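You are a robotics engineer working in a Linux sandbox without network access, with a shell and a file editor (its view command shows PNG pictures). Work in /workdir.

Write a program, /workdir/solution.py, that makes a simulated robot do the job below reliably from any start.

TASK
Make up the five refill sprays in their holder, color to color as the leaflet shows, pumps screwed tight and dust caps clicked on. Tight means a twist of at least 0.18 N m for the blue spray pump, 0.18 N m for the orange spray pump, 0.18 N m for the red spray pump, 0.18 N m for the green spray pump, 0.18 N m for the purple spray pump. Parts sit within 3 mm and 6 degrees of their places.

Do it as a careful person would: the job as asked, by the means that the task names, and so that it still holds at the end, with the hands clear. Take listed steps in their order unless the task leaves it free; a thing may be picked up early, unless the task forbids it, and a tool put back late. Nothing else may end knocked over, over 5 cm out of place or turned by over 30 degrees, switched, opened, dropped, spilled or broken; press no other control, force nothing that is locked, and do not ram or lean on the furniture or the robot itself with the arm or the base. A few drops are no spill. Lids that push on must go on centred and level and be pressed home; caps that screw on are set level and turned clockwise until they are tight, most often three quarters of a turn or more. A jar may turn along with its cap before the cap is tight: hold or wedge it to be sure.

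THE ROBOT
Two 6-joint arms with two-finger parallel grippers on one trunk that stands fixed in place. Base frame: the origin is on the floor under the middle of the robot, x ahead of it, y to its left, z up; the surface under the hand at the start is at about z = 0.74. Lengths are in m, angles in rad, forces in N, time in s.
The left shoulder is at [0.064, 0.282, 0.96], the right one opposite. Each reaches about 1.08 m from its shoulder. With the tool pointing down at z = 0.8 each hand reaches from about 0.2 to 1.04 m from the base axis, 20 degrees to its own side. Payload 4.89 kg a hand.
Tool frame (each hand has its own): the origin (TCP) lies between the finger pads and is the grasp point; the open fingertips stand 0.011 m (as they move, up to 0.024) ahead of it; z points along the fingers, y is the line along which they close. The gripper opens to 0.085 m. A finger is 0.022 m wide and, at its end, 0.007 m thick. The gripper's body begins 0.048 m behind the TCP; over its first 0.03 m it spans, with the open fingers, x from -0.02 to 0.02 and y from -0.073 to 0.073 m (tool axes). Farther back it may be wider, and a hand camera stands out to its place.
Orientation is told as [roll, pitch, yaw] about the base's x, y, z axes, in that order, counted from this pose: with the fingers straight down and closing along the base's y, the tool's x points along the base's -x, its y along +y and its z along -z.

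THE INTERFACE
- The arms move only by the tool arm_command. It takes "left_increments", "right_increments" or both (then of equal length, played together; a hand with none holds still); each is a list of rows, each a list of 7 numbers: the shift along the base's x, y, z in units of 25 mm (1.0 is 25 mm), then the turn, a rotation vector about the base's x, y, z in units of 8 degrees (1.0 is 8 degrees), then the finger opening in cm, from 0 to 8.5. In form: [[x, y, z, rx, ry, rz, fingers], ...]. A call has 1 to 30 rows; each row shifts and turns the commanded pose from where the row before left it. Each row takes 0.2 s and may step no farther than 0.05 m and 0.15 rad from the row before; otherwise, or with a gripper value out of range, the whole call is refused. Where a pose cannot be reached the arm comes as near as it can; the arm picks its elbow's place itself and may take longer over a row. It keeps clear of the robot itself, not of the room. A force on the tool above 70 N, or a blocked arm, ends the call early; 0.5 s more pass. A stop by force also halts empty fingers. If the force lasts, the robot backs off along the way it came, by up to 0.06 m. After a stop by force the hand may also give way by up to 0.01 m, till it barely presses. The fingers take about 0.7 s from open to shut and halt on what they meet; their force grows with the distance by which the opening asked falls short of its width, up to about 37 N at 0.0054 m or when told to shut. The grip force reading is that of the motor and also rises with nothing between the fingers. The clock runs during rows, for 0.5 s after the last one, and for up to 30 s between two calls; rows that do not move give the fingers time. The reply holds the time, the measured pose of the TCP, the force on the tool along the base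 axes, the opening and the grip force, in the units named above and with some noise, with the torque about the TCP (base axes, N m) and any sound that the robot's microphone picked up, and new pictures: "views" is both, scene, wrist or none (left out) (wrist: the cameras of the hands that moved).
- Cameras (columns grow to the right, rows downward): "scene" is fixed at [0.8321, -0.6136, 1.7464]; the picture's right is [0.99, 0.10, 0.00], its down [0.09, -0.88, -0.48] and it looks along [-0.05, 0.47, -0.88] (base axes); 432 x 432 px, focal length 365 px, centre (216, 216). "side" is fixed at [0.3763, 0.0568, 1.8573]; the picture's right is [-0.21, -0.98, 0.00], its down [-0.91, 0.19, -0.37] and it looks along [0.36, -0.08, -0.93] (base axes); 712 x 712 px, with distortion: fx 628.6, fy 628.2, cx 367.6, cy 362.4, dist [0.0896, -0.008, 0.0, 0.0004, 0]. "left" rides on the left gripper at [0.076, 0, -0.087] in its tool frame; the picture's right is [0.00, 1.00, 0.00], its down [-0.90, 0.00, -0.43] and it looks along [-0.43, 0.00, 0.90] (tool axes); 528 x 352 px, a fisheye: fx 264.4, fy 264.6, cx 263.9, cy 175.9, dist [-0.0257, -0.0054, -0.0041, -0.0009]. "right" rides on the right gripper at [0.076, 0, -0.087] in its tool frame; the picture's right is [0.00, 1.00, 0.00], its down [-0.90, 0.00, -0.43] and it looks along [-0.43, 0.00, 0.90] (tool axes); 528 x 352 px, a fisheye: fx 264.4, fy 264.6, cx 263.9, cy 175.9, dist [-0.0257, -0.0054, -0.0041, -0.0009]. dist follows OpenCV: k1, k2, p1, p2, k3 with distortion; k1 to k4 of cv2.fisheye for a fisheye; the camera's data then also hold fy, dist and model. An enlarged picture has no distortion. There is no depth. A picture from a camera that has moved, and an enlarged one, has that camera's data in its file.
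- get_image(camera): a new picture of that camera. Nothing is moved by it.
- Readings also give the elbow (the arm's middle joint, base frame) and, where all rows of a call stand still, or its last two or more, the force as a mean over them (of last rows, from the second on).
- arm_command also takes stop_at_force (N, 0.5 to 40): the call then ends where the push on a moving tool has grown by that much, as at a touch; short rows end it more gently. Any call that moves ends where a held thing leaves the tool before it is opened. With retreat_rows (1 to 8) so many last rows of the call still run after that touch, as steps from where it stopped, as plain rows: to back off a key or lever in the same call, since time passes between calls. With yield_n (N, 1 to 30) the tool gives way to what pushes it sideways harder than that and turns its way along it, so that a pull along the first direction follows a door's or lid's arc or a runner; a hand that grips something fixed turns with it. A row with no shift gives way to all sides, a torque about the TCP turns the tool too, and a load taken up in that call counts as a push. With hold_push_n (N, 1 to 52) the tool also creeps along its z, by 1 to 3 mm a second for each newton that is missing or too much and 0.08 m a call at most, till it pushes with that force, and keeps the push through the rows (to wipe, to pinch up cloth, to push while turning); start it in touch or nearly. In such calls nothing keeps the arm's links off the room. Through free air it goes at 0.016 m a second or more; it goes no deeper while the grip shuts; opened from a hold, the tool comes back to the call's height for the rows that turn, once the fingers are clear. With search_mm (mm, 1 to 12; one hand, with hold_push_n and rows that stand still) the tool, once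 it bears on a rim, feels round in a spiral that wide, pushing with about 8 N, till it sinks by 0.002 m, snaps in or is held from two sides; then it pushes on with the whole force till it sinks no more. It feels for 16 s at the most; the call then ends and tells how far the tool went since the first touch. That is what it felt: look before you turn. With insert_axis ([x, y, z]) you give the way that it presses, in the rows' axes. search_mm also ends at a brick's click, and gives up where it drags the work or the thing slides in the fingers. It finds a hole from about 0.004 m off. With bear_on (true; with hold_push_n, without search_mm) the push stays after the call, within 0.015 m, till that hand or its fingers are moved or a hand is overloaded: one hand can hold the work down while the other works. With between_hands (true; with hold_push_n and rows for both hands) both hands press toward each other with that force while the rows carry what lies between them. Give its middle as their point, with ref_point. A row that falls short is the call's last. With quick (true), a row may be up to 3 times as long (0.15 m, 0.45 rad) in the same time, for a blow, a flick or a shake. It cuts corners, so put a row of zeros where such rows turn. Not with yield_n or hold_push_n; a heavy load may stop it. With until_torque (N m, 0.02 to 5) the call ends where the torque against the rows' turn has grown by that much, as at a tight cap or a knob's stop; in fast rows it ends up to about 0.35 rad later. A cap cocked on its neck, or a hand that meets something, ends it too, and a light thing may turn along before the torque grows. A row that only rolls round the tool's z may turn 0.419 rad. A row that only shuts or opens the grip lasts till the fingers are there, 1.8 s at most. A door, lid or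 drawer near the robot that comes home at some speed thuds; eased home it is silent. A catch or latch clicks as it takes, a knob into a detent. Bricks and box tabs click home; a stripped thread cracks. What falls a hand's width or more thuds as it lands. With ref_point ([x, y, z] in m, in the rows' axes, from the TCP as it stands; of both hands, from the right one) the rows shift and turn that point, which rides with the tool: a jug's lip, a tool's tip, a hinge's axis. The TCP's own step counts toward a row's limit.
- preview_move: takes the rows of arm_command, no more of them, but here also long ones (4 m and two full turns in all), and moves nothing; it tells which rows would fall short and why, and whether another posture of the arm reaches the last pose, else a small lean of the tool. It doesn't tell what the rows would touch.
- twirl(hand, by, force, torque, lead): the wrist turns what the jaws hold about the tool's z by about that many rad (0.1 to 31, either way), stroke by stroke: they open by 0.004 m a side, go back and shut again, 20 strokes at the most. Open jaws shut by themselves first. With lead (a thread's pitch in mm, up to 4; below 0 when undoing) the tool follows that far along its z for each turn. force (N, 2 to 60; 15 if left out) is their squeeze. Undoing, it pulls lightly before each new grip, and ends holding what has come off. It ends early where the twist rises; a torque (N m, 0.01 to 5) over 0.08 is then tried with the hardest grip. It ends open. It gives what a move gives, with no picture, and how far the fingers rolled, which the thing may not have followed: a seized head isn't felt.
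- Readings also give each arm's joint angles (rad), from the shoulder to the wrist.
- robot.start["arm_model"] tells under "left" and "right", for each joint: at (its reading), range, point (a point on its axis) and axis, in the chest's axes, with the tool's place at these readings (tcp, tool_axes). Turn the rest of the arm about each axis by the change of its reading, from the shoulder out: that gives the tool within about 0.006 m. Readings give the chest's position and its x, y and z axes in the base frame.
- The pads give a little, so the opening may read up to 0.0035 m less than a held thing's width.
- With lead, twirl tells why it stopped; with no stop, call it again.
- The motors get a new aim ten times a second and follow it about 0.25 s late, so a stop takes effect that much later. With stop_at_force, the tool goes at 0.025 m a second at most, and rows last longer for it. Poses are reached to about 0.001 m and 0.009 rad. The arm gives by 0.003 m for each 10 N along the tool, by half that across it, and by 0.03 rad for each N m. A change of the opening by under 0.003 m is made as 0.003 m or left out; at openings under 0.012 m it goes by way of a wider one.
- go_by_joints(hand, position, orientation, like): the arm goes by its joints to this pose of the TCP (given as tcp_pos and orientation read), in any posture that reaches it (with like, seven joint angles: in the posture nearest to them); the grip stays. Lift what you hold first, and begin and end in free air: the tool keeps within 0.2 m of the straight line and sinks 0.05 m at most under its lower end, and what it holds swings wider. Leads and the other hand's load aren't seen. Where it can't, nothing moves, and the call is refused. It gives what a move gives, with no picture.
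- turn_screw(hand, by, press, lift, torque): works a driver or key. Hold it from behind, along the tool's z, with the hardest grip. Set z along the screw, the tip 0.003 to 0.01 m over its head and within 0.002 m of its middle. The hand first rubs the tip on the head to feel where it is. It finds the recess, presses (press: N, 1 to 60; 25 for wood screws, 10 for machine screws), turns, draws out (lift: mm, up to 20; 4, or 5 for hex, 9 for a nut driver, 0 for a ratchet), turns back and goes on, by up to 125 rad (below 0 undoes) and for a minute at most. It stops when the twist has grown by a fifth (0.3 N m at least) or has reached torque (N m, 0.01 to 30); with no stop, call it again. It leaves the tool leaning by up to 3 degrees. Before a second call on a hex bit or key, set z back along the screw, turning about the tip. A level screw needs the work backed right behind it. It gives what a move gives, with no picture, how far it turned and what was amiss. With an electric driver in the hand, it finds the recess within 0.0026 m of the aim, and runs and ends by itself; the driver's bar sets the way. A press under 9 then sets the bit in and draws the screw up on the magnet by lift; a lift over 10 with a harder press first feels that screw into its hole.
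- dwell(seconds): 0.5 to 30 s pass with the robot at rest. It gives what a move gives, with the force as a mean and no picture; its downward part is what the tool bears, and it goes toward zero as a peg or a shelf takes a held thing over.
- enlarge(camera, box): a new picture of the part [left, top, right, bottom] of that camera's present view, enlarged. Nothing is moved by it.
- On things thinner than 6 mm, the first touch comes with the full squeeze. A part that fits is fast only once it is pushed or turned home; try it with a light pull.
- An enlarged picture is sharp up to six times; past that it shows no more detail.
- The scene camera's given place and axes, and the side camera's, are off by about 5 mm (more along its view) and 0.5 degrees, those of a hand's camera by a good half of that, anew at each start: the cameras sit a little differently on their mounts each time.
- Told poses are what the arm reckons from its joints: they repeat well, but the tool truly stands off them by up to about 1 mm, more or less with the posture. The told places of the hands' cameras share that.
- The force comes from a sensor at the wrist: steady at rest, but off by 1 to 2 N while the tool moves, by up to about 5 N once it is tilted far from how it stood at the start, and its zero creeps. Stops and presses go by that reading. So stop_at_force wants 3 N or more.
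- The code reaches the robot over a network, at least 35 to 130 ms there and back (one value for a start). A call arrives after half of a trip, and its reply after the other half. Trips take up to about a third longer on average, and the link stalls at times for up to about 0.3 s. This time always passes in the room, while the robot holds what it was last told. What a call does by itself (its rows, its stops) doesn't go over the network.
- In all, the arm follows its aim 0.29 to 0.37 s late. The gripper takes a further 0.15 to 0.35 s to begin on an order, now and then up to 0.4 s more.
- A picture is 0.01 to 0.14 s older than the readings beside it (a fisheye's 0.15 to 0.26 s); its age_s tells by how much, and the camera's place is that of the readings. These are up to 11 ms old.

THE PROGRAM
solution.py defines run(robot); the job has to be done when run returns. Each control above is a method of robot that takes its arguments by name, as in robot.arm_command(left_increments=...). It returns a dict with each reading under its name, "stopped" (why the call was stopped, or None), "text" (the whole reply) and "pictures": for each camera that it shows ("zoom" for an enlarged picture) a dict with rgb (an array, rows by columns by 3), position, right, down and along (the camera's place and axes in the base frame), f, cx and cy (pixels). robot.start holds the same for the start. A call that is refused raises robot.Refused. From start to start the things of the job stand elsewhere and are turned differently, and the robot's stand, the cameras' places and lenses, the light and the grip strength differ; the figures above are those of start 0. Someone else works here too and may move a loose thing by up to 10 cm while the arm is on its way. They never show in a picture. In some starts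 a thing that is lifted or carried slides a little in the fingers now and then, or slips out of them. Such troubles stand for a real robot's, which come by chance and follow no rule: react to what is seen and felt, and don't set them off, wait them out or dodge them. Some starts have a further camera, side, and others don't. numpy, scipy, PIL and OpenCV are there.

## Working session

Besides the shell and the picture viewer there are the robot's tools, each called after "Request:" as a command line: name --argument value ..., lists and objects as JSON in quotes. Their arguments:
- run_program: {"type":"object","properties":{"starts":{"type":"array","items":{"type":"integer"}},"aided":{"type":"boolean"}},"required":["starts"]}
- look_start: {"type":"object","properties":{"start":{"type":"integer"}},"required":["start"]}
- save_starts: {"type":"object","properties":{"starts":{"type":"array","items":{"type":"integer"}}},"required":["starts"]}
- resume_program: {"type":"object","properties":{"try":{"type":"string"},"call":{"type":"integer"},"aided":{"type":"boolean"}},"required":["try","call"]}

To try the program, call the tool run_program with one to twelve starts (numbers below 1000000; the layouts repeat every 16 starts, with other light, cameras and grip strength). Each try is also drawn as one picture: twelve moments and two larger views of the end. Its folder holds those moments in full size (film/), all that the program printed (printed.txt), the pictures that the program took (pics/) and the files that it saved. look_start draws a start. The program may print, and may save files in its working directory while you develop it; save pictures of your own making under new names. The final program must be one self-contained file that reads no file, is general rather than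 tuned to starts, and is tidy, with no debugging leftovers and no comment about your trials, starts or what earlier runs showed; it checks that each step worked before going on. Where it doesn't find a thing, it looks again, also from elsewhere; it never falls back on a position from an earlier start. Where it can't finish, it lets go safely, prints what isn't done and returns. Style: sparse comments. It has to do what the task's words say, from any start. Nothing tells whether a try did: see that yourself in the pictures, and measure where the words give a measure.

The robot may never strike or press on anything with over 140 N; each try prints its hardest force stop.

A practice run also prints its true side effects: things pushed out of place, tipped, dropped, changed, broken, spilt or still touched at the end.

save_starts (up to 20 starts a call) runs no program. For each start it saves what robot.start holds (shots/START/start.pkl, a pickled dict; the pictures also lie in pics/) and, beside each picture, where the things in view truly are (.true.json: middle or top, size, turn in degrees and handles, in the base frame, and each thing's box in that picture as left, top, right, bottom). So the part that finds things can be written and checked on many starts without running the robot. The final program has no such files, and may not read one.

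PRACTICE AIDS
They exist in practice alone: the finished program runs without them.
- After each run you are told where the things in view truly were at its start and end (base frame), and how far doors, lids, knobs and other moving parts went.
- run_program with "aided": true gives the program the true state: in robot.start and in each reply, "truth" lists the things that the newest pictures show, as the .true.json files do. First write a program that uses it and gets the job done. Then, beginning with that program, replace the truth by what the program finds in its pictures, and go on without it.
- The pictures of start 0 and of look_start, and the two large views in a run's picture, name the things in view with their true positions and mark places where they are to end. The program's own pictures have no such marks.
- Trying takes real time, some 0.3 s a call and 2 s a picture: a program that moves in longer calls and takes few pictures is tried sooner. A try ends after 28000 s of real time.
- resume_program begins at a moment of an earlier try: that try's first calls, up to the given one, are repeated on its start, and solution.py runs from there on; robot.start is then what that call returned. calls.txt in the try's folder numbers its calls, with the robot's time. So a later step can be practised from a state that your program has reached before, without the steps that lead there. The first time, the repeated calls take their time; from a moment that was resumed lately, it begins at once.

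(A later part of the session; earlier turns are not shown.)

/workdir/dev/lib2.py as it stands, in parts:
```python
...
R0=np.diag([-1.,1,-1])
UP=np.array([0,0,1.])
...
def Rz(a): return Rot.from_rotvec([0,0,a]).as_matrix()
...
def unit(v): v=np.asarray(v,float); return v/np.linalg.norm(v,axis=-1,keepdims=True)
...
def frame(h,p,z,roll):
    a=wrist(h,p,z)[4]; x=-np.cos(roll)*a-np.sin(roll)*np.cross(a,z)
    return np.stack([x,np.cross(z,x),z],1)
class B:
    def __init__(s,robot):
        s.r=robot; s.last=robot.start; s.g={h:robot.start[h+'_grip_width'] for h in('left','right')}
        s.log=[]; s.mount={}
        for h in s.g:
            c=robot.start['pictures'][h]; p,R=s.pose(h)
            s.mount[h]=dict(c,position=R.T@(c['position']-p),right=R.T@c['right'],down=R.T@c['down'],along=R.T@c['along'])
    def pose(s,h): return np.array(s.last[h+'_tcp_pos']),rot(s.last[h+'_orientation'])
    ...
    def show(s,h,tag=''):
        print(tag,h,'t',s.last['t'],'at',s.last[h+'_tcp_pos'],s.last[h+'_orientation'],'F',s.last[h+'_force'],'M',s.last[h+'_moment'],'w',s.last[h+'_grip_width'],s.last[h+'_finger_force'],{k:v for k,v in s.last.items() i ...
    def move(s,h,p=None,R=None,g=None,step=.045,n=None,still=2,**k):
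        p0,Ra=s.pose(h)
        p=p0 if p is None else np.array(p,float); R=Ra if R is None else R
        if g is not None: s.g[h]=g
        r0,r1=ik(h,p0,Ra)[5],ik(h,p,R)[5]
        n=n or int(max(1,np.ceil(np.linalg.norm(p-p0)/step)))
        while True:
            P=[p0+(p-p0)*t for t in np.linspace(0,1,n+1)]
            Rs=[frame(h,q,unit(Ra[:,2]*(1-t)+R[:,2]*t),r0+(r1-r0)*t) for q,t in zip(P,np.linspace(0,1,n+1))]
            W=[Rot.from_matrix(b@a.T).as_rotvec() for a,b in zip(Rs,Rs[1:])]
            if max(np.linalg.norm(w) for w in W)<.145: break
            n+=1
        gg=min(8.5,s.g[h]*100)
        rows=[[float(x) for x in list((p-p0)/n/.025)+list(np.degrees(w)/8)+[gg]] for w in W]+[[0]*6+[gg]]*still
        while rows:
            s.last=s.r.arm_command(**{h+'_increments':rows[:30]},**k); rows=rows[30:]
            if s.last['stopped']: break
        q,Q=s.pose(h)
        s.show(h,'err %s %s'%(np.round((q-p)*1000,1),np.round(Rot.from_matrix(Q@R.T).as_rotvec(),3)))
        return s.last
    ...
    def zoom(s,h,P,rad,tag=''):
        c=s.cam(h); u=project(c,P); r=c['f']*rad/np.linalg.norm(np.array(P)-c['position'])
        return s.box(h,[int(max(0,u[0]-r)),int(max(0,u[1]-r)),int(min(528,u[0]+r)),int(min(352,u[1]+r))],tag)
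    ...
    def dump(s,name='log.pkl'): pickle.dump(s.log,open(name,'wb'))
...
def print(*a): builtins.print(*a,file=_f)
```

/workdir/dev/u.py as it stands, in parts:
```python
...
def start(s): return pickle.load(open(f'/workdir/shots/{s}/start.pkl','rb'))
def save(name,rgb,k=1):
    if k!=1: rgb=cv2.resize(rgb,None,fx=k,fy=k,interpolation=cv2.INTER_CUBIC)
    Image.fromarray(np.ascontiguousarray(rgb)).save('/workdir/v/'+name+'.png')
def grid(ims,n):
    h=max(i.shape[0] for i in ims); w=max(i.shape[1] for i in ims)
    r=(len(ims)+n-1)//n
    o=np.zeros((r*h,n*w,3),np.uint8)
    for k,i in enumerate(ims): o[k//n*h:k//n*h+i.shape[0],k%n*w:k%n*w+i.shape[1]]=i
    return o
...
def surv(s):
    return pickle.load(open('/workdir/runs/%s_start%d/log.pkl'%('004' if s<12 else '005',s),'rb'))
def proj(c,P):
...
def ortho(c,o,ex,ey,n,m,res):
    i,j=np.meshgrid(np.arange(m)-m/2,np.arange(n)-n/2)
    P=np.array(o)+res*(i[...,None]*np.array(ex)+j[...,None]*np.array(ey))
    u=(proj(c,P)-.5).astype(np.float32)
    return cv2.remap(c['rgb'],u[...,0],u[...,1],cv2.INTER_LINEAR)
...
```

```bash
cd /workdir; cat > dev/sh.py <<'E'
import sys,re
from u import *
r=sys.argv[1]; d='/workdir/runs/'+r
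L=[e for e in pickle.load(open(d+'/log.pkl','rb')) if 'rgb' in e]
sel=eval(sys.argv[2]) if len(sys.argv)>2 else range(len(L)); n=int(sys.argv[3]) if len(sys.argv)>3 else 4; px=int(sys.argv[4]) if len(sys.argv)>4 else 352
ims=[]
for i in sel:
    e=L[i]; im=cv2.resize(e['rgb'],(px,px*e['rgb'].shape[0]//e['rgb'].shape[1]),interpolation=cv2.INTER_AREA); cv2.putText(im,'%d %s'%(i,e['tag']),(4,14),0,.5,(255,255,0)); ims.append(im)
save('a',grid(ims,n))
E
cd dev; python sh.py 006_start1; cut -c1-230 ../runs/006_start1/dbg.txt | sed 's/, /,/g'
```

```text
err [-0.1 -0.4  0.5] [ 0.001 -0.002  0.002] right t 3.4 at [0.6999,-0.1604,0.9305] [0.234,-0.838,1.128] F [-0.8,1.7,-1.3] M [-0.03,-0.19,-0.02] w 0.0853 0.0 {}
err [ 0.2  0.4 -0.3] [-0.001 -0.001 -0.001] left t 5.5 at [0.6982,0.5534,0.9497] [0.0,-0.001,-0.629] F [0.2,-0.2,-0.3] M [0.03,0.01,0.0] w 0.0703 0.1 {}
err [ 0.  -0.4  0.3] [0. 0. 0.] left t 7.6 at [0.698,0.5526,0.8203] [0.0,-0.001,-0.629] F [0.5,0.4,0.4] M [-0.02,0.07,0.0] w 0.0703 0.1 {}
err [0.  0.  0.3] [ 0.002 -0.001  0.   ] left t 9.9 at [0.698,0.5526,0.8206] [0.002,-0.001,-0.629] F [0.5,0.6,0.5] M [-0.06,0.07,-0.01] w 0.042 37.9 {}
err [0. 0. 0.] [0. 0. 0.] left t 11.3 at [0.698,0.5526,0.8206] [0.002,-0.001,-0.629] F [0.6,0.3,0.5] M [-0.02,0.08,-0.01] w 0.042 37.9 {}
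err [ 0.1 -0.3  0. ] [0. 0. 0.] left t 13.1 at [0.6981,0.5527,0.95] [0.002,-0.001,-0.629] F [0.5,0.4,-1.2] M [-0.03,0.06,-0.03] w 0.042 38.5 {}
err [-0.9  0.9  0.4] [-0.002 -0.002 -0.005] left t 17.5 at [0.7491,0.1289,0.9304] [-0.002,0.002,1.566] F [0.3,0.4,-0.3] M [-0.04,0.06,0.0] w 0.042 38.7 {}
err [-0.2 -0.2  0.1] [-0.    -0.     0.008] left t 19.0 at [0.7498,0.1278,0.8701] [-0.002,0.002,1.574] F [0.1,0.3,0.2] M [-0.05,0.0,-0.02] w 0.042 38.2 {}
err [ 0.3 -0.1 20.7] [ 0.002  0.    -0.   ] left t 21.7 at [0.7503,0.1279,0.8307] [-0.002,0.0,1.574] F [0.6,-0.5,0.9] M [0.06,0.06,0.0] w 0.042 37.9 {'stopped': "stopped in row 2 (left hand): the force on the tool changed 
t: 21.7
left_tcp_pos: [0.7503,0.1279,0.8307]
left_orientation: [-0.002,0.0,1.574]
left_force: [0.6,-0.5,0.9]
left_moment: [0.06,0.06,0.0]
left_grip_width: 0.042
left_finger_force: 37.9
left_joint angles: [0.22,0.77,0.0,1.316,2.087,1.571,1.794]
left_elbow: [0.3472,0.3492,1.2649]
right
   TRUTH bottle holder ([0.742,0.06,0.76],-90.0,0,[0.74,0.78])
   TRUTH orange refill bottle ([0.75,0.129,0.799],0.0,0,[0.75,0.848])
err [0.  0.1 0. ] [-0.002 -0.     0.   ] left t 23.8 at [0.7503,0.128,0.8307] [-0.002,0.002,1.574] F [0.5,-0.4,0.2] M [0.05,0.07,0.0] w 0.0596 0.1 {}
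err [ 0.3  0.4 -0.1] [0. 0. 0.] left t 25.5 at [0.7503,0.1284,0.9499] [-0.002,0.002,1.574] F [0.2,0.2,-0.8] M [-0.03,0.0,-0.01] w 0.0596 0.0 {}
   TRUTH bottle holder ([0.742,0.06,0.76],-90.0,0,[0.74,0.78])
   TRUTH orange refill bottle ([0.75,0.129,0.799],0.0,0,[0.75,0.848])
err [-0.5  0.3  0. ] [ 0.002 -0.005 -0.003] left t 29.3 at [0.5585,0.5493,0.95] [0.002,-0.005,-0.003] F [0.6,-0.2,-0.4] M [0.01,0.05,-0.02] w 0.0447 0.1 {}
err [ 0.2  0.3 -0.5] [-0.002  0.003 -0.001] left t 31.6 at [0.5592,0.5493,0.793] [0.0,-0.002,-0.004] F [0.3,0.2,0.4] M [-0.02,0.04,-0.02] w 0.0447 0.1 {}
err [ 0.  -0.1  0.2] [0. 0. 0.] left t 33.2 at [0.5592,0.5492,0.7932] [0.0,-0.002,-0.004] F [0.6,0.3,0.7] M [-0.02,0.08,-0.02] w 0.0229 38.9 {}
err [0. 0. 0.] [0. 0. 0.] left t 34.5 at [0.5592,0.5492,0.7932] [0.0,-0.002,-0.004] F [0.5,0.1,0.8] M [0.01,0.04,-0.02] w 0.0229 39.3 {}
err [0.6 0.2 0.1] [0. 0. 0.] left t 36.5 at [0.5596,0.5492,0.9501] [0.0,-0.002,-0.004] F [0.4,-0.2,-0.3] M [0.05,0.06,-0.04] w 0.0229 39.0 {}
err [-0.7  0.3  0.4] [0.003 0.003 0.   ] left t 40.2 at [0.7493,0.1293,0.9504] [0.003,-0.003,1.571] F [0.3,0.4,-0.3] M [-0.05,0.05,0.01] w 0.0229 38.4 {}
err [ 0.1  0.1 -0.2] [-0.    -0.    -0.002] left t 41.8 at [0.7501,0.1291,0.9053] [0.003,-0.003,1.569] F [0.5,0.0,0.1] M [0.0,0.07,0.02] w 0.0229 38.6 {}
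   TRUTH bottle holder ([0.742,0.06,0.76],-90.0,0,[0.74,0.78])
   TRUTH orange refill bottle ([0.75,0.129,0.799],0.0,0,[0.75,0.848])
   TRUTH orange refill pod ([0.75,0.129,0.87],91.0,1,[0.851,0.889])
err [0.5 0.1 9.4] [0. 0. 0.] left t 44.1 at [0.7505,0.1291,0.8739] [0.003,-0.003,1.569] F [0.2,0.1,1.9] M [-0.01,0.02,0.0] w 0.0229 39.1 {'stopped': "stopped in row 1 (left hand): the force on the tool changed by as much a
t: 44.1
left_tcp_pos: [0.7505,0.1291,0.8739]
left_orientation: [0.003,-0.003,1.569]
left_force: [0.2,0.1,1.9]
left_moment: [-0.01,0.02,0.0]
left_grip_width: 0.0229
left_finger_force: 39.1
left_joint angles: [0.22,0.724,0.0,1.274,1.993,1.574,1.789]
left_elbow: [0.3331,0.3519,1.2781]
r
   TRUTH bottle holder ([0.742,0.06,0.76],-90.0,0,[0.74,0.78])
   TRUTH orange refill bottle ([0.75,0.129,0.799],0.0,0,[0.75,0.848])
   TRUTH orange refill pod ([0.75,0.129,0.839],91.0,1,[0.82,0.857])
err [-0.1  0.   0. ] [0. 0. 0.] left t 46.6 at [0.7504,0.1291,0.8739] [0.003,-0.003,1.569] F [0.3,-0.1,0.5] M [-0.01,0.02,-0.01] w 0.0399 0.0 {}
err [-0.2  0.  -0.5] [0. 0. 0.] left t 48.4 at [0.7498,0.129,0.9695] [0.003,-0.003,1.569] F [0.5,0.0,-0.5] M [0.03,0.04,-0.02] w 0.0399 0.0 {}
   TRUTH bottle holder ([0.742,0.06,0.76],-90.0,0,[0.74,0.78])
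   TRUTH orange refill bottle ([0.75,0.129,0.799],0.0,0,[0.75,0.848])
   TRUTH orange refill pod ([0.75,0.129,0.838],91.0,0,[0.82,0.857])
err [-0.2 -0.4  0.2] [ 0.    -0.002  0.   ] right t 51.8 at [0.5498,-0.3004,1.0502] [0.0,-0.002,0.0] F [0.4,0.3,-0.1] M [-0.04,0.08,0.0] w 0.0853 0.0 {}
err [ 1.1 -0.1 -0.1] [0.002 0.001 0.001] left t 57.8 at [0.6494,0.0191,0.9006] [-0.002,0.962,-1.519] F [0.7,-0.9,-0.6] M [0.15,0.05,0.05] w 0.0548 0.1 {}
err [-0.4 -0.5 -0.1] [0. 0. 0.] left t 59.7 at [0.6475,0.0269,0.7949] [-0.002,0.962,-1.519] F [0.8,-1.1,-0.7] M [0.15,0.05,0.05] w 0.0548 0.1 {}
err [  1.  -30.8  23. ] [-0.001  0.003 -0.001] left t 61.3 at [0.6468,0.0375,0.7893] [-0.007,0.961,-1.524] F [0.9,-0.6,1.9] M [0.16,0.09,0.03] w 0.0548 0.0 {'stopped': "stopped in row 2 (left hand): the force on the tool c
err [ 0.1 -0.5 -1.2] [ 0.    -0.003  0.002] left t 62.9 at [0.6469,0.037,0.7881] [-0.002,0.961,-1.518] F [0.4,-1.0,-1.2] M [0.2,0.01,-0.01] w 0.0 30.0 {}
err [0.1 0.  0. ] [0. 0. 0.] left t 64.2 at [0.647,0.037,0.7881] [-0.002,0.961,-1.518] F [0.3,-1.1,-1.3] M [0.22,0.01,-0.02] w 0.0 29.4 {}
   TRUTH orange spray pump ([0.665,0.106,0.755],7.0,90,[0.737,0.773])
err [ 0.1  0.1 -0.4] [ 0.    -0.001 -0.002] left t 66.5 at [0.6459,0.0684,0.9659] [0.0,0.961,-1.518] F [0.5,-1.2,-1.8] M [0.29,0.03,0.0] w 0.0 29.0 {}
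   TRUTH orange spray pump ([0.665,0.106,0.755],7.0,90,[0.737,0.773])
err [-0.6  0.6  0.4] [-0.     0.007  0.002] left t 71.1 at [0.7391,0.1296,0.9741] [0.0,-0.604,0.002] F [0.7,-0.6,-0.8] M [0.07,-0.05,-0.03] w 0.0 29.9 {}
   TRUTH orange spray pump ([0.665,0.106,0.755],7.0,90,[0.737,0.773])
err [0.5 0.1 0.1] [-0.003 -0.001 -0.002] right t 74.5 at [0.7005,-0.1599,0.9301] [0.232,-0.834,1.126] F [-0.5,1.6,-1.0] M [-0.05,-0.16,0.01] w 0.0853 0.0 {}
```

View /workdir/v/a.png

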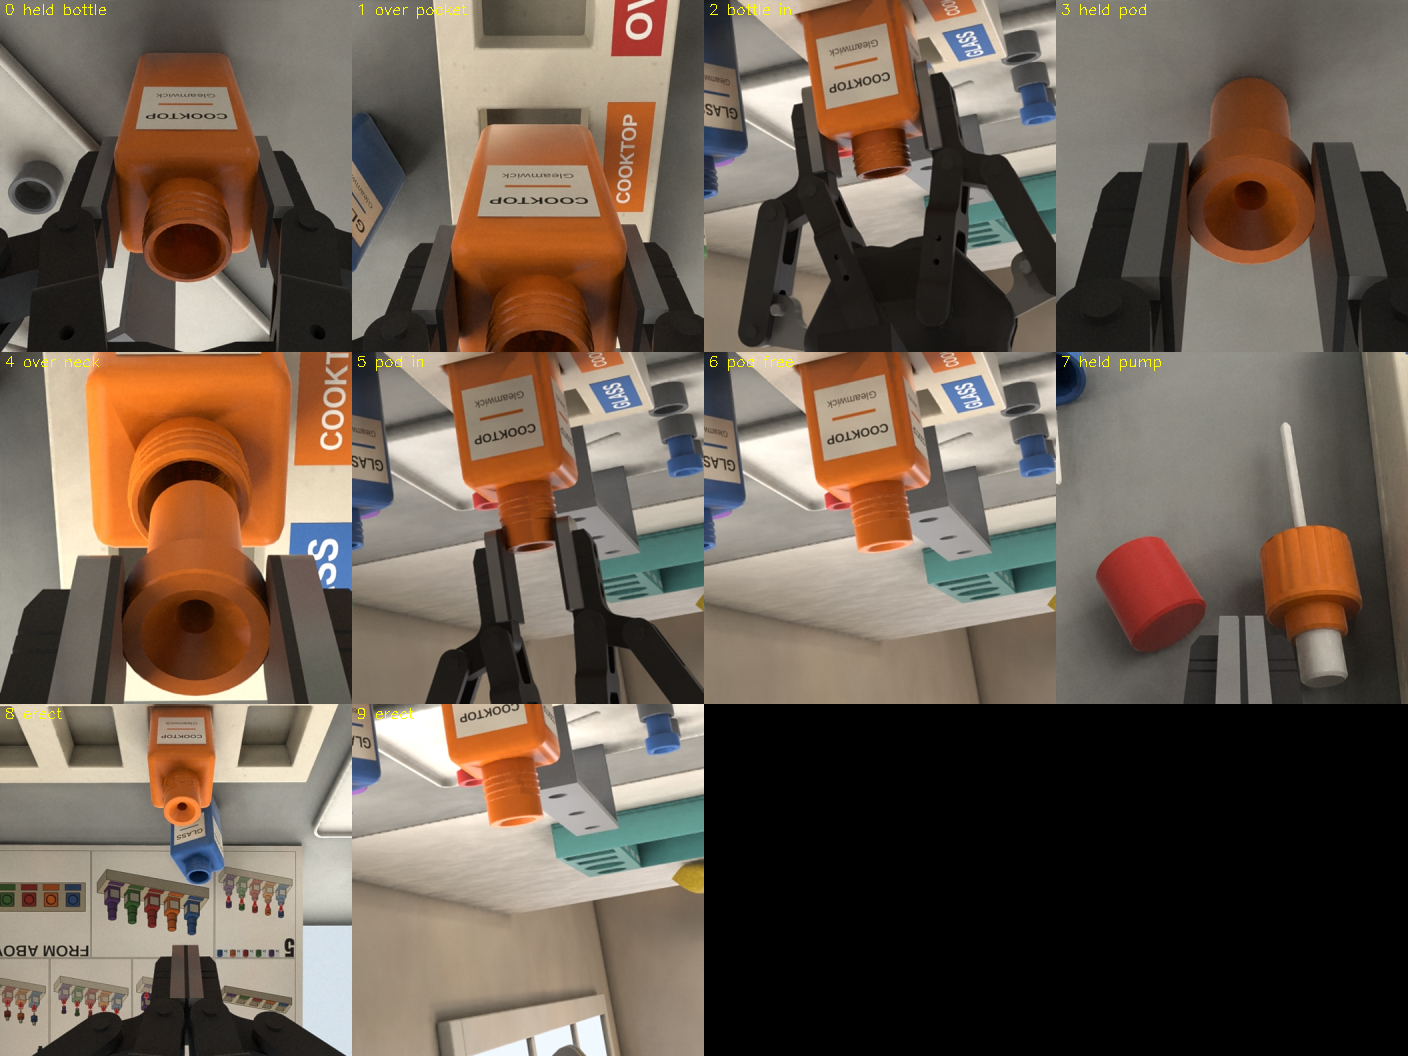

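```bash
cd /workdir/dev; ls ../runs/006_start1 ../runs/006_start1/film; python -c "
from u import *
L=surv(1)
ims=[ortho(e,[.63,.08,.755],[0,-1,0],[-1,0,0],400,400,.0005) for e in L[:4] if e['tag']=='survey']
save('a',grid(ims,4))
"; grep -n "" ../runs/006_start1/calls.txt | cut -c1-100 | sed -n 28,42p
```

```text
../runs/006_start1:
calls.txt
dbg.txt
film
film.png
log.pkl
pics
printed.txt
solution.py

../runs/006_start1/film:
00_0s.png
01_5s.png
02_17s.png
03_22s.png
04_32s.png
05_40s.png
06_44s.png
07_48s.png
08_63s.png
09_64s.png
10_71s.png
11_75s.png
28:28 44.2 s get_image
29:29 44.3 s enlarge
30:30 46.6 s arm_command
31:31 48.4 s arm_command
32:32 48.4 s get_image
33:33 48.5 s enlarge
34:34 51.8 s arm_command
35:35 57.8 s arm_command
36:36 59.7 s arm_command
37:37 61.3 s arm_command
38:38 62.9 s arm_command
39:39 64.2 s arm_command
40:40 64.3 s enlarge
41:41 64.3 s get_image
42:42 66.5 s arm_command
```

View /workdir/v/a.png

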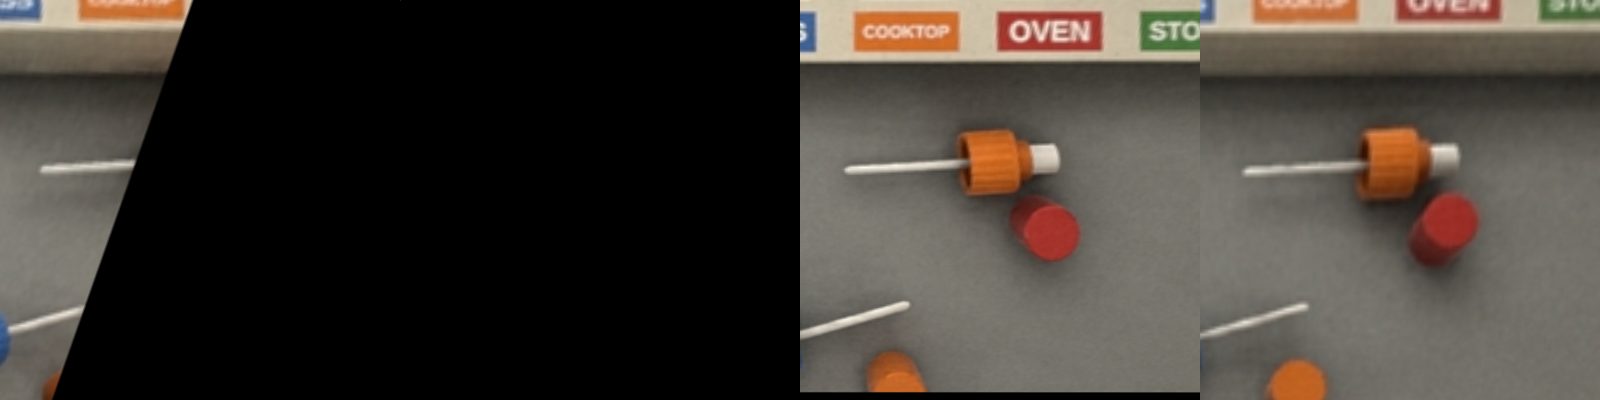

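```bash
cd /workdir; python - <<'E'
s=open('dev/lib2.py').read()
s=s.replace("""            c=robot.start['pictures'][h]; p,R=s.pose(h)""","""            c=robot.start.get('pictures',{}).get(h) or robot.get_image(camera=h)['pictures'][h]; p,R=s.pose(h)""")
s=s.replace("""print(tag,h,'t',s.last['t'],'at',s.last[h+'_tcp_pos'],s.last[h+'_orientation'],'F',s.last[h+'_force'],'M',s.last[h+'_moment'],'w',s.last[h+'_grip_width'],s.last[h+'_finger_force'],{k:v for k,v in s.last.items() if not k.startswith(('left','right','chest')) and k not in('t','text','truth','pictures') and v is not None})""",
"""print(tag,h[0],s.last[h+'_tcp_pos'],'F',s.last[h+'_force'],'M',s.last[h+'_moment'],'w',s.last[h+'_grip_width'],s.last[h+'_finger_force'],*[(k,v) for k,v in s.last.items() if not k.startswith(('left','right','chest')) and k not in('t','text','truth','pictures') and v is not None])""")
s=s.replace("""s.show(h,'err %s %s'%(np.round((q-p)*1000,1),np.round(Rot.from_matrix(Q@R.T).as_rotvec(),3)))""","""
        if k or np.linalg.norm(q-p)>.002 or g is not None: s.show(h,'err %s'%np.round((q-p)*1000,1))""")
open('dev/lib2.py','w').write(s)
E
cat > dev/t0.py <<'E'
def T(b,*names):
    r=b.r.get_image(camera='scene'); d={t['name']:t for t in r['truth']}
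    for n in names:
        t=d.get(n); print('   TRUTH',n,t and (t['centre'],t['yaw'],t['tilt'],t['foot_top_z']))
    return d
def down(yaw): return Rz(yaw)@R0
xy=lambda p,z:np.array([p[0],p[1],z])
names=['bottle holder','orange refill bottle','orange refill pod','orange spray pump','orange dust cap']
def observer(b): b.move('right',[.70,-.16,.93],frame('right',np.array([.70,-.16,.93]),unit([0.1,.85,-.5]),1.3))
E
cat > dev/t2.py <<'E'
def run(robot):
    b=B(robot); h='left'
    pk=np.array([.750,.129,0]); top=.848
    def look(tag,z=.87): b.zoom('right',xy(pk,z),.07,tag)
    d=T(b,names[3]); t=d[names[3]]; a=Rz(np.radians(-88))[:,0]; c=np.array(t['centre'])+.019*a; th=np.radians(55)
    z=-UP*np.cos(th)-a*np.sin(th); x=-a*np.cos(th)+UP*np.sin(th); Rg=np.stack([x,np.cross(z,x),z],1)
    p=c-.018*z
    b.move(h,b.pose(h)[0]+.06*UP)
    b.move(h,p-.02*z+.06*UP,Rg,g=.046); b.move(h,p,step=.02,stop_at_force=8)
    b.move(h,g=0,still=0); b.move(h); b.zoom(h,c-.02*a,.055,'held pump'); T(b,names[3])
    b.move(h,p+.2*UP); T(b,names[3])
    bb=np.array([-1.,0,0]); x=-UP*np.cos(th)+bb*np.sin(th); z=-bb*np.cos(th)-UP*np.sin(th); Re=np.stack([x,np.cross(z,x),z],1)
    c=xy(pk,top+.009+.072+.01); b.move(h,c-.018*z,Re); t=T(b,names[3])[names[3]]
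    observer(b)
    b.zoom(h,c-.04*UP,.07,'erect'); look('erect',.89)
    c[:2]+=pk[:2]-t['centre'][:2]
    b.move(h,c-.018*z); b.move(h,c-.018*z-.02*UP,stop_at_force=4,still=0)
    b.zoom(h,c-.06*UP,.05,'tip in'); look('tip in',.88); T(b,*names[:4])
    b.move(h,c-.018*z-.1*UP,stop_at_force=5,still=0)
    b.zoom(h,c-.08*UP,.05,'down'); look('down',.86); T(b,*names[:4])
    b.move(h,g=.05,still=3); T(b,*names[:4]); look('free',.86)
    b.move(h,b.pose(h)[0]-.05*z+.02*UP)
    b.move(h,xy(pk,.95),down(np.pi/2)); T(b,*names[:4]); b.zoom(h,xy(pk,.86),.04,'top')
    b.dump()
E
cat dev/lib2.py dev/t0.py dev/t2.py > solution.py
```

```text
(no output)
```

Request:
resume_program --try "006_start1" --call 39 --aided true

```text
start 1: the program ran to its end; ended at 99 s after 33 calls; force stops 0; side effects: none; picture: runs/007_start1/film.png
truly, at the start (base frame, m): bottle holder middle [0.742, 0.06, 0.76], turned -90.0 degrees; blue refill bottle middle [0.841, 0.145, 0.789], turned 113.0 degrees; blue refill pod middle [0.694, 0.39, 0.762], turned -90.0 degrees; orange refill bottle middle [0.698, 0.553, 0.789], turned -126.0 degrees; orange refill pod middle [0.559, 0.549, 0.758], turned 0.0 degrees; red refill bottle middle [0.642, -0.328, 0.793], turned 180.0 degrees; red refill pod middle [0.823, 0.37, 0.762], turned -160.0 degrees; green refill bottle middle [0.978, 0.428, 0.789], turned 86.0 degrees; green refill pod middle [0.698, -0.282, 0.762], turned -28.0 degrees; purple refill bottle middle [0.959, -0.212, 0.789], turned 24.0 degrees; purple refill pod middle [0.694, -0.22, 0.762], turned -90.0 degrees; blue spray pump middle [0.559, 0.174, 0.756], turned 106.0 degrees; blue dust cap middle [0.632, 0.444, 0.758], turned 71.0 degrees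; orange spray pump middle [0.644, 0.102, 0.756], turned -87.0 degrees; orange dust cap middle [0.531, 0.13, 0.754], turned -83.0 degrees; red spray pump middle [0.774, 0.368, 0.759], turned 119.0 degrees
truly, at the end (base frame, m): bottle holder middle [0.742, 0.06, 0.76], turned -90.0 degrees; blue refill bottle middle [0.842, 0.144, 0.789], turned 113.0 degrees; blue refill pod middle [0.694, 0.39, 0.762], turned -90.0 degrees; orange refill bottle middle [0.75, 0.129, 0.799], turned 0.0 degrees; orange refill pod middle [0.75, 0.129, 0.838], turned 91.0 degrees; red refill bottle middle [0.642, -0.328, 0.793], turned 180.0 degrees; red refill pod middle [0.823, 0.37, 0.762], turned -160.0 degrees; green refill bottle middle [0.978, 0.428, 0.789], turned 86.0 degrees; green refill pod middle [0.698, -0.282, 0.762], turned -28.0 degrees; purple refill bottle middle [0.959, -0.212, 0.789], turned 24.0 degrees; purple refill pod middle [0.694, -0.22, 0.762], turned -90.0 degrees; blue spray pump middle [0.559, 0.174, 0.756], turned 106.0 degrees; blue dust cap middle [0.632, 0.444, 0.758], turned 71.0 degrees; orange spray pump middle [0.665, 0.106, 0.755], turned 7.0 degrees; orange dust cap middle [0.531, 0.13, 0.754], turned -83.0 degrees; red spray pump middle [0.774, 0.368, 0.759], turned 119.0 degrees
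```

```bash
cd /workdir/dev; python sh.py 007_start1; cut -c1-200 ../runs/007_start1/dbg.txt | sed 's/, /,/g'
```

```text
   TRUTH orange spray pump ([0.665,0.106,0.755],7.0,90,[0.737,0.773])
err [0.1 0.1 0. ] l [0.6668,0.056,0.8368] F [0.2,-1.6,-0.9] M [0.22,0.0,-0.01] w 0.046 0.0
err [ 0.2 -6.8 30.9] l [0.6664,0.0655,0.7962] F [-0.6,-0.9,1.5] M [0.12,-0.04,-0.01] w 0.046 0.0 ('stopped',"stopped in row 3 (left hand): the force on the tool changed by as much as was asked;
err [0. 0. 0.] l [0.6664,0.0655,0.7962] F [0.6,-0.8,-0.3] M [0.11,0.04,0.04] w 0.0 29.3
   TRUTH orange spray pump ([0.665,0.106,0.755],7.0,90,[0.737,0.773])
   TRUTH orange spray pump ([0.665,0.106,0.755],7.0,90,[0.737,0.773])
   TRUTH orange spray pump ([0.665,0.106,0.755],7.0,90,[0.737,0.773])
err [-0.2 -0.2 -0. ] l [0.8245,0.1518,0.9337] F [0.7,0.1,-0.3] M [-0.03,0.01,-0.04] w 0.0 29.2
   TRUTH bottle holder ([0.742,0.06,0.76],-90.0,0,[0.74,0.78])
   TRUTH orange refill bottle ([0.75,0.129,0.799],0.0,0,[0.75,0.848])
   TRUTH orange refill pod ([0.75,0.129,0.838],91.0,0,[0.82,0.857])
   TRUTH orange spray pump ([0.665,0.106,0.755],7.0,90,[0.737,0.773])
err [ 0.2 -0.2  9.5] l [0.8249,0.1518,0.8632] F [0.0,-0.1,0.7] M [0.04,-0.01,-0.03] w 0.0 29.1 ('stopped',"stopped in row 2 (left hand): the force on the tool changed by as much as was asked; t
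   TRUTH bottle holder ([0.742,0.06,0.76],-90.0,0,[0.74,0.78])
   TRUTH orange refill bottle ([0.75,0.129,0.799],0.0,0,[0.75,0.848])
   TRUTH orange refill pod ([0.75,0.129,0.838],91.0,0,[0.82,0.857])
   TRUTH orange spray pump ([0.665,0.106,0.755],7.0,90,[0.737,0.773])
err [0.  0.1 0. ] l [0.8249,0.1519,0.8632] F [0.8,-0.4,-0.5] M [0.05,0.01,-0.03] w 0.05 0.1
   TRUTH bottle holder ([0.742,0.06,0.76],-90.0,0,[0.74,0.78])
   TRUTH orange refill bottle ([0.75,0.129,0.799],0.0,0,[0.75,0.848])
   TRUTH orange refill pod ([0.75,0.129,0.838],91.0,0,[0.82,0.857])
   TRUTH orange spray pump ([0.665,0.106,0.755],7.0,90,[0.737,0.773])
   TRUTH bottle holder ([0.742,0.06,0.76],-90.0,0,[0.74,0.78])
   TRUTH orange refill bottle ([0.75,0.129,0.799],0.0,0,[0.75,0.848])
   TRUTH orange refill pod ([0.75,0.129,0.838],91.0,0,[0.82,0.857])
   TRUTH orange spray pump ([0.665,0.106,0.755],7.0,90,[0.737,0.773])
```

View /workdir/v/a.png

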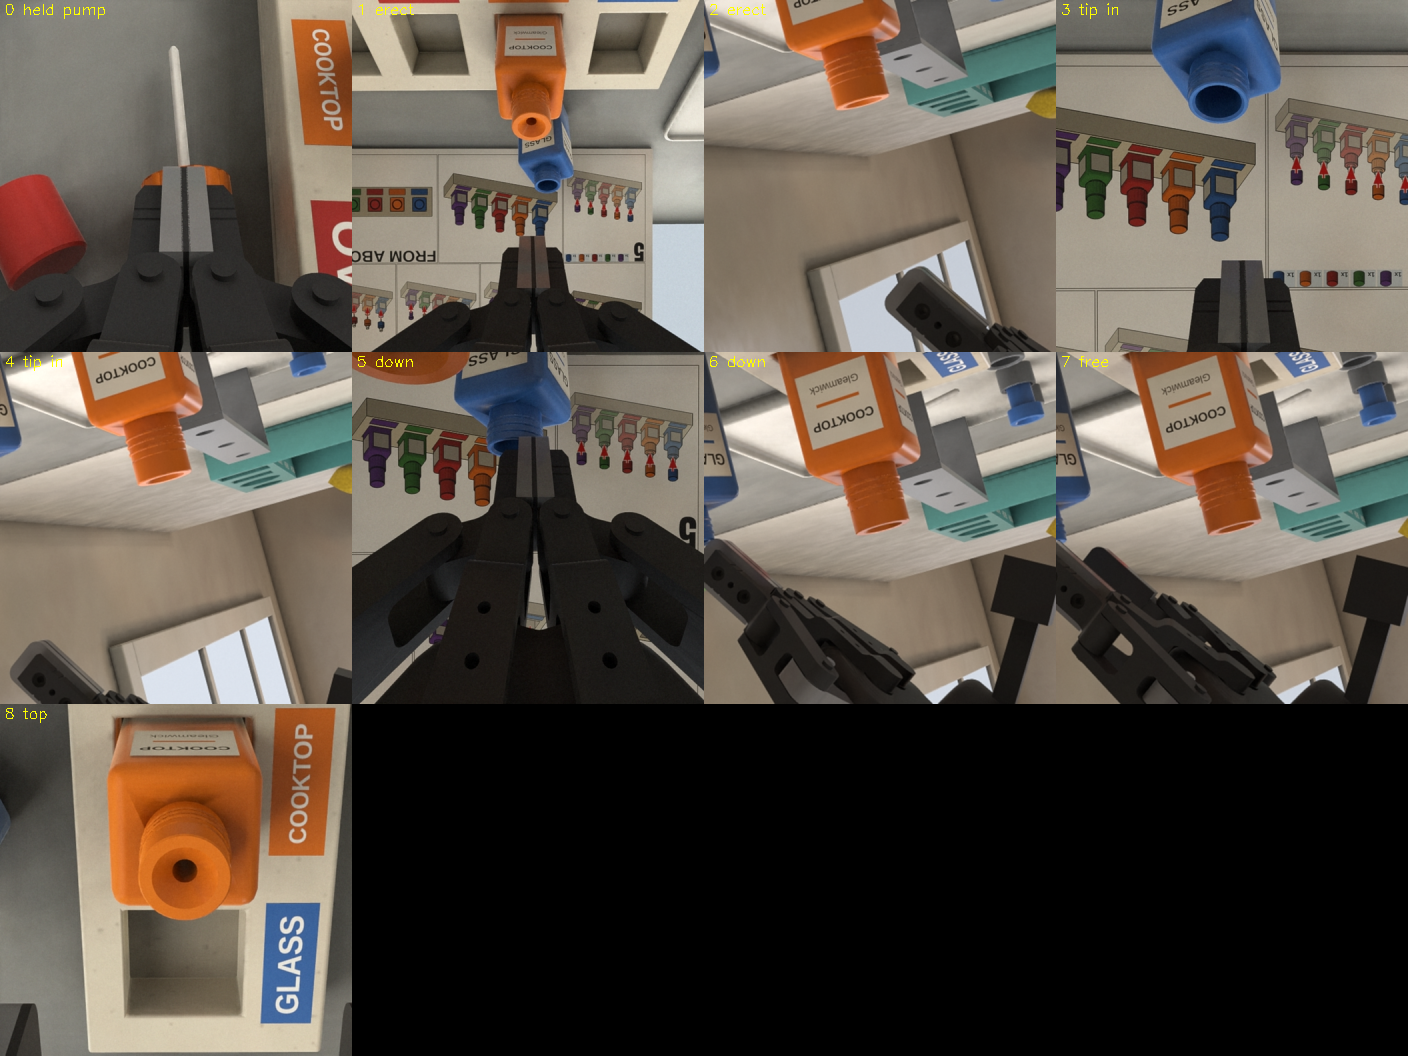

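```bash
cd /workdir; python - <<'E'
s=open('dev/t2.py').read()
s=s.replace("""    p=c-.018*z
    b.move(h,b.pose(h)[0]+.06*UP)
""","""    b.move(h,b.pose(h)[0]+.08*UP); b.move(h,xy(c,.87),down(np.radians(92)),g=.042); b.move(h,xy(c,.772),step=.02,stop_at_force=8)
    b.move(h,g=0,still=0); b.move(h); b.move(h,xy(c,.87)); b.move(h,[.5,.0,.87]); b.move(h,[.5,0,.765],stop_at_force=4,still=0); b.move(h,g=.045,still=3); b.move(h,[.5,0,.87])
    d=T(b,names[3]); t=d[names[3]]; c=np.array(t['centre'])+.019*a
    p=c-.018*z
""")
s=s.replace("""b.move(h,g=0,still=0); b.move(h); b.zoom(h,c-.02*a""","""b.move(h,g=0,still=0); b.move(h); assert b.last['left_grip_width']>.02; b.zoom(h,c-.02*a""")
open('dev/t2.py','w').write(s)
E
cat dev/lib2.py dev/t0.py dev/t2.py > solution.py
```

```text
(no output)
```

Request:
resume_program --try "006_start1" --call 39 --aided true

```text
start 1: the program crashed; ended at 103 s after 18 calls; force stops 0; side effects: none; picture: runs/008_start1/film.png
truly, at the start (base frame, m): bottle holder middle [0.742, 0.06, 0.76], turned -90.0 degrees; blue refill bottle middle [0.841, 0.145, 0.789], turned 113.0 degrees; blue refill pod middle [0.694, 0.39, 0.762], turned -90.0 degrees; orange refill bottle middle [0.698, 0.553, 0.789], turned -126.0 degrees; orange refill pod middle [0.559, 0.549, 0.758], turned 0.0 degrees; red refill bottle middle [0.642, -0.328, 0.793], turned 180.0 degrees; red refill pod middle [0.823, 0.37, 0.762], turned -160.0 degrees; green refill bottle middle [0.978, 0.428, 0.789], turned 86.0 degrees; green refill pod middle [0.698, -0.282, 0.762], turned -28.0 degrees; purple refill bottle middle [0.959, -0.212, 0.789], turned 24.0 degrees; purple refill pod middle [0.694, -0.22, 0.762], turned -90.0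 degrees; blue spray pump middle [0.559, 0.174, 0.756], turned 106.0 degrees; blue dust cap middle [0.632, 0.444, 0.758], turned 71.0 degrees; orange spray pump middle [0.644, 0.102, 0.756], turned -87.0 degrees; orange dust cap middle [0.531, 0.13, 0.754], turned -83.0 degrees; red spray pump middle [0.774, 0.368, 0.759], turned 119.0 degrees
truly, at the end (base frame, m): bottle holder middle [0.742, 0.06, 0.76], turned -90.0 degrees; blue refill bottle middle [0.841, 0.145, 0.789], turned 113.0 degrees; blue refill pod middle [0.694, 0.39, 0.762], turned -90.0 degrees; orange refill bottle middle [0.75, 0.129, 0.799], turned 0.0 degrees; orange refill pod middle [0.75, 0.129, 0.838], turned 91.0 degrees; red refill bottle middle [0.642, -0.328, 0.793], turned 180.0 degrees; red refill pod middle [0.823, 0.37, 0.762], turned -160.0 degrees; green refill bottle middle [0.978, 0.428, 0.789], turned 86.0 degrees; green refill pod middle [0.698, -0.282, 0.762], turned -28.0 degrees; purple refill bottle middle [0.959, -0.212, 0.789], turned 24.0 degrees; purple refill pod middle [0.694, -0.22, 0.762], turned -90.0 degrees; blue spray pump middle [0.559, 0.174, 0.756], turned 106.0 degrees; blue dust cap middle [0.632, 0.444, 0.758], turned 71.0 degrees; orange spray pump middle [0.665, 0.106, 0.755], turned 7.0 degrees; orange dust cap middle [0.531, 0.13, 0.754], turned -83.0 degrees; red spray pump middle [0.774, 0.368, 0.759], turned 119.0 degrees
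Traceback (most recent call last):
  File "solution.py", line 98, in run
    b.move(h,g=0,still=0); b.move(h); assert b.last['left_grip_width']>.02; b.zoom(h,c-.02*a,.055,'held pump'); T(b,names[3])
                                             ^^^^^^^^^^^^^^^^^^^^^^^^^^^^^
AssertionError
```

```bash
cd /workdir/dev; python sh.py 008_start1; cut -c1-200 ../runs/008_start1/dbg.txt | sed 's/, /,/g'
```

```text
   TRUTH orange spray pump ([0.665,0.106,0.755],7.0,90,[0.737,0.773])
err [0.  0.1 0.2] l [0.6657,0.0871,0.8702] F [0.2,0.0,-0.3] M [-0.01,0.0,-0.02] w 0.0424 0.0
err [ 0.9  0.1 25.1] l [0.6666,0.0871,0.7971] F [-1.5,0.5,2.2] M [-0.05,-0.07,0.0] w 0.0424 0.1 ('stopped',"stopped in row 5 (left hand): the force on the tool changed by as much as was asked; 
err [-0.3  0.2 -0.1] l [0.6663,0.0873,0.797] F [0.4,0.1,0.1] M [0.0,0.04,0.01] w 0.0 28.4
err [-0.2 -0.1  0.1] l [0.4998,-0.0001,0.7651] F [0.2,0.0,0.4] M [-0.01,0.03,-0.02] w 0.0 28.6
err [-0.1  0.   0. ] l [0.4997,-0.0001,0.7651] F [0.8,0.3,0.4] M [-0.06,0.12,-0.01] w 0.0451 0.0
   TRUTH orange spray pump ([0.665,0.106,0.755],7.0,90,[0.737,0.773])
err [-0.5 -1.  -0.6] l [0.6662,0.0549,0.8362] F [0.5,-1.1,-1.3] M [0.21,0.02,0.03] w 0.0451 0.1
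err [-0.5 -7.6 30.8] l [0.6657,0.0647,0.7961] F [-0.9,-1.6,1.5] M [0.19,-0.02,0.03] w 0.0451 0.0 ('stopped',"stopped in row 3 (left hand): the force on the tool changed by as much as was asked;
err [ 0.1  0.  -0.1] l [0.6658,0.0647,0.796] F [0.7,-1.4,-0.7] M [0.17,0.05,0.05] w 0.0 29.7Traceback (most recent call last):
  File "/workdir/dev/sh.py", line 4, in <module>
    L=[e for e in pickle.load(open(d+'/log.pkl','rb')) if 'rgb' in e]
                              ~~~~^^^^^^^^^^^^^^^^^^^
FileNotFoundError: [Errno 2] No such file or directory: '/workdir/runs/008_start1/log.pkl'
```

View /workdir/v/a.png

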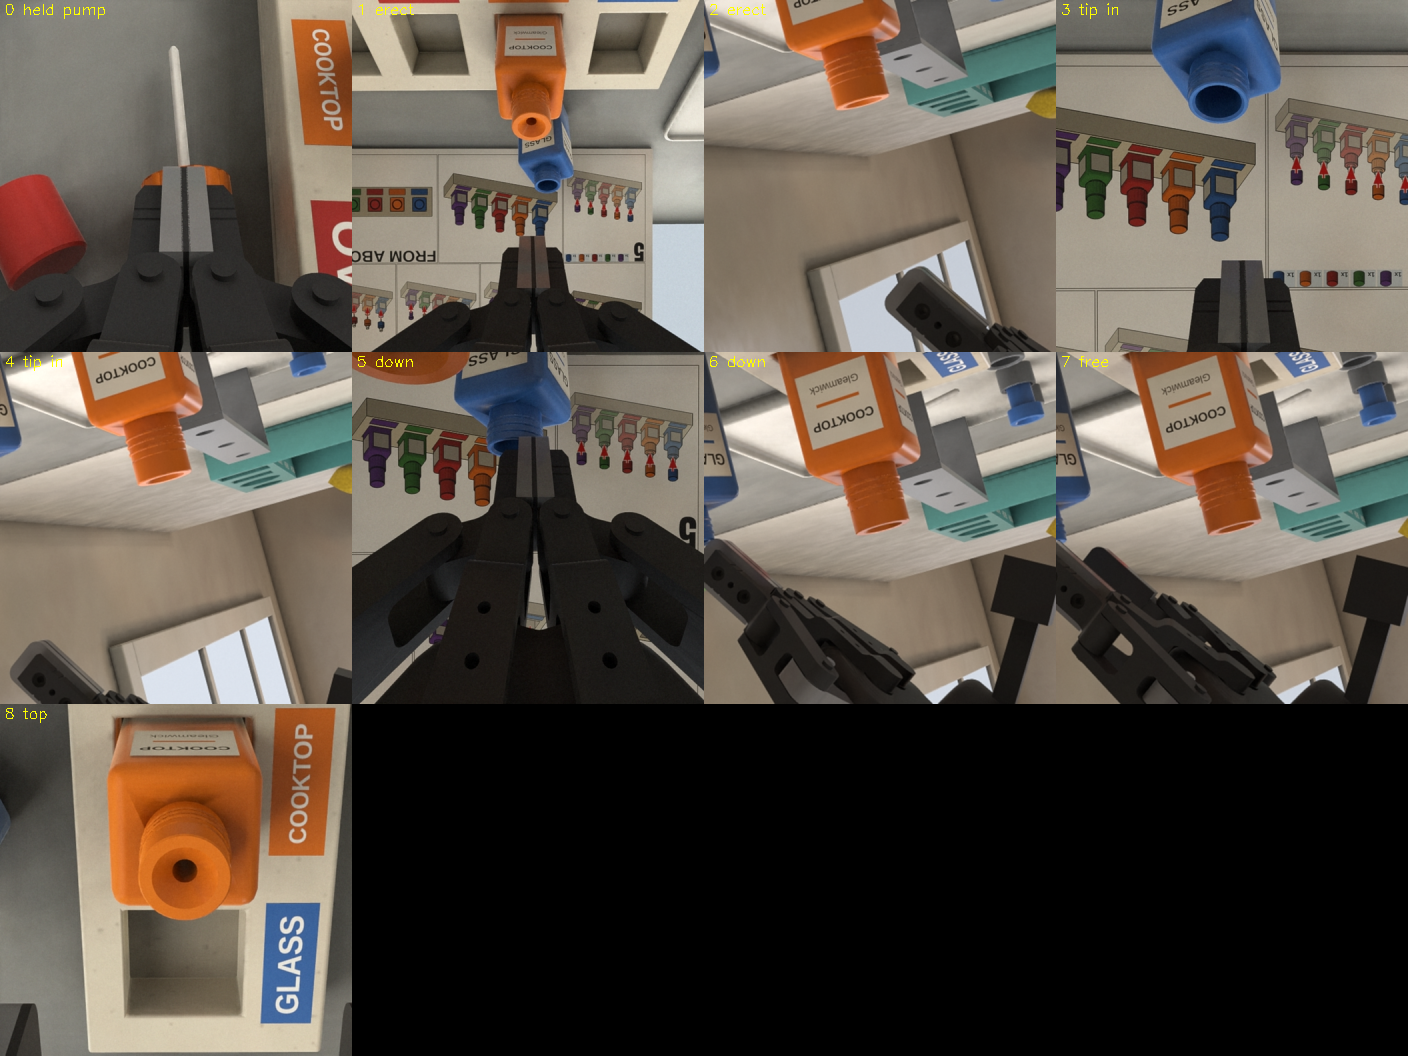

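```bash
cd /workdir; python - <<'E'
s=open('dev/t2.py').read()
s=s.replace("""b.move(h,xy(c,.87),down(np.radians(92)),g=.042); b.move(h,xy(c,.772),step=.02,stop_at_force=8)""","""c=c+.026*a; b.move(h,xy(c,.87),down(np.radians(92)),g=.026); b.move(h,xy(c,.772),step=.02,stop_at_force=8)""")
s=s.replace("b.move(h,[.5,.0,.87]); b.move(h,[.5,0,.765],stop_at_force=4,still=0); b.move(h,g=.045,still=3); b.move(h,[.5,0,.87])","b.move(h,[.53,-.08,.87]); b.move(h,[.53,-.08,.765],stop_at_force=4,still=0); b.move(h,g=.045,still=3); b.move(h,[.53,-.08,.87])")
s=s.replace("def run(robot):\n    b=B(robot); h='left'","def run(robot):\n    b=B(robot)\n    try: go(b)\n    finally: b.dump()\ndef go(b):\n    h='left'")
open('dev/t2.py','w').write(s)
E
cat dev/lib2.py dev/t0.py dev/t2.py > solution.py
```

```text
(no output)
```

Request:
resume_program --try "006_start1" --call 39 --aided true

```text
start 1: the program ran to its end; ended at 127 s after 43 calls; force stops 0; side effects: none; picture: runs/009_start1/film.png
truly, at the start (base frame, m): bottle holder middle [0.742, 0.06, 0.76], turned -90.0 degrees; blue refill bottle middle [0.841, 0.145, 0.789], turned 113.0 degrees; blue refill pod middle [0.694, 0.39, 0.762], turned -90.0 degrees; orange refill bottle middle [0.698, 0.553, 0.789], turned -126.0 degrees; orange refill pod middle [0.559, 0.549, 0.758], turned 0.0 degrees; red refill bottle middle [0.642, -0.328, 0.793], turned 180.0 degrees; red refill pod middle [0.823, 0.37, 0.762], turned -160.0 degrees; green refill bottle middle [0.978, 0.428, 0.789], turned 86.0 degrees; green refill pod middle [0.698, -0.282, 0.762], turned -28.0 degrees; purple refill bottle middle [0.959, -0.212, 0.789], turned 24.0 degrees; purple refill pod middle [0.694, -0.22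, 0.762], turned -90.0 degrees; blue spray pump middle [0.559, 0.174, 0.756], turned 106.0 degrees; blue dust cap middle [0.632, 0.444, 0.758], turned 71.0 degrees; orange spray pump middle [0.644, 0.102, 0.756], turned -87.0 degrees; orange dust cap middle [0.531, 0.13, 0.754], turned -83.0 degrees; red spray pump middle [0.774, 0.368, 0.759], turned 119.0 degrees
truly, at the end (base frame, m): bottle holder middle [0.742, 0.06, 0.76], turned -90.0 degrees; blue refill bottle middle [0.841, 0.145, 0.789], turned 113.0 degrees; blue refill pod middle [0.694, 0.39, 0.762], turned -90.0 degrees; orange refill bottle middle [0.75, 0.129, 0.799], turned 0.0 degrees; orange refill pod middle [0.75, 0.129, 0.838], turned 91.0 degrees; red refill bottle middle [0.642, -0.328, 0.793], turned 180.0 degrees; red refill pod middle [0.823, 0.37, 0.762], turned -160.0 degrees; green refill bottle middle [0.978, 0.428, 0.789], turned 86.0 degrees; purple refill bottle middle [0.959, -0.212, 0.789], turned 24.0 degrees; purple refill pod middle [0.694, -0.22, 0.762], turned -90.0 degrees; blue spray pump middle [0.559, 0.174, 0.756], turned 106.0 degrees; blue dust cap middle [0.632, 0.444, 0.758], turned 71.0 degrees; orange spray pump middle [0.526, -0.035, 0.755], turned 10.0 degrees; orange dust cap middle [0.531, 0.13, 0.754], turned -83.0 degrees; red spray pump middle [0.774, 0.368, 0.759], turned 119.0 degrees; red dust cap middle [0.615, 0.081, 0.754], turned 35.0 degrees
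```

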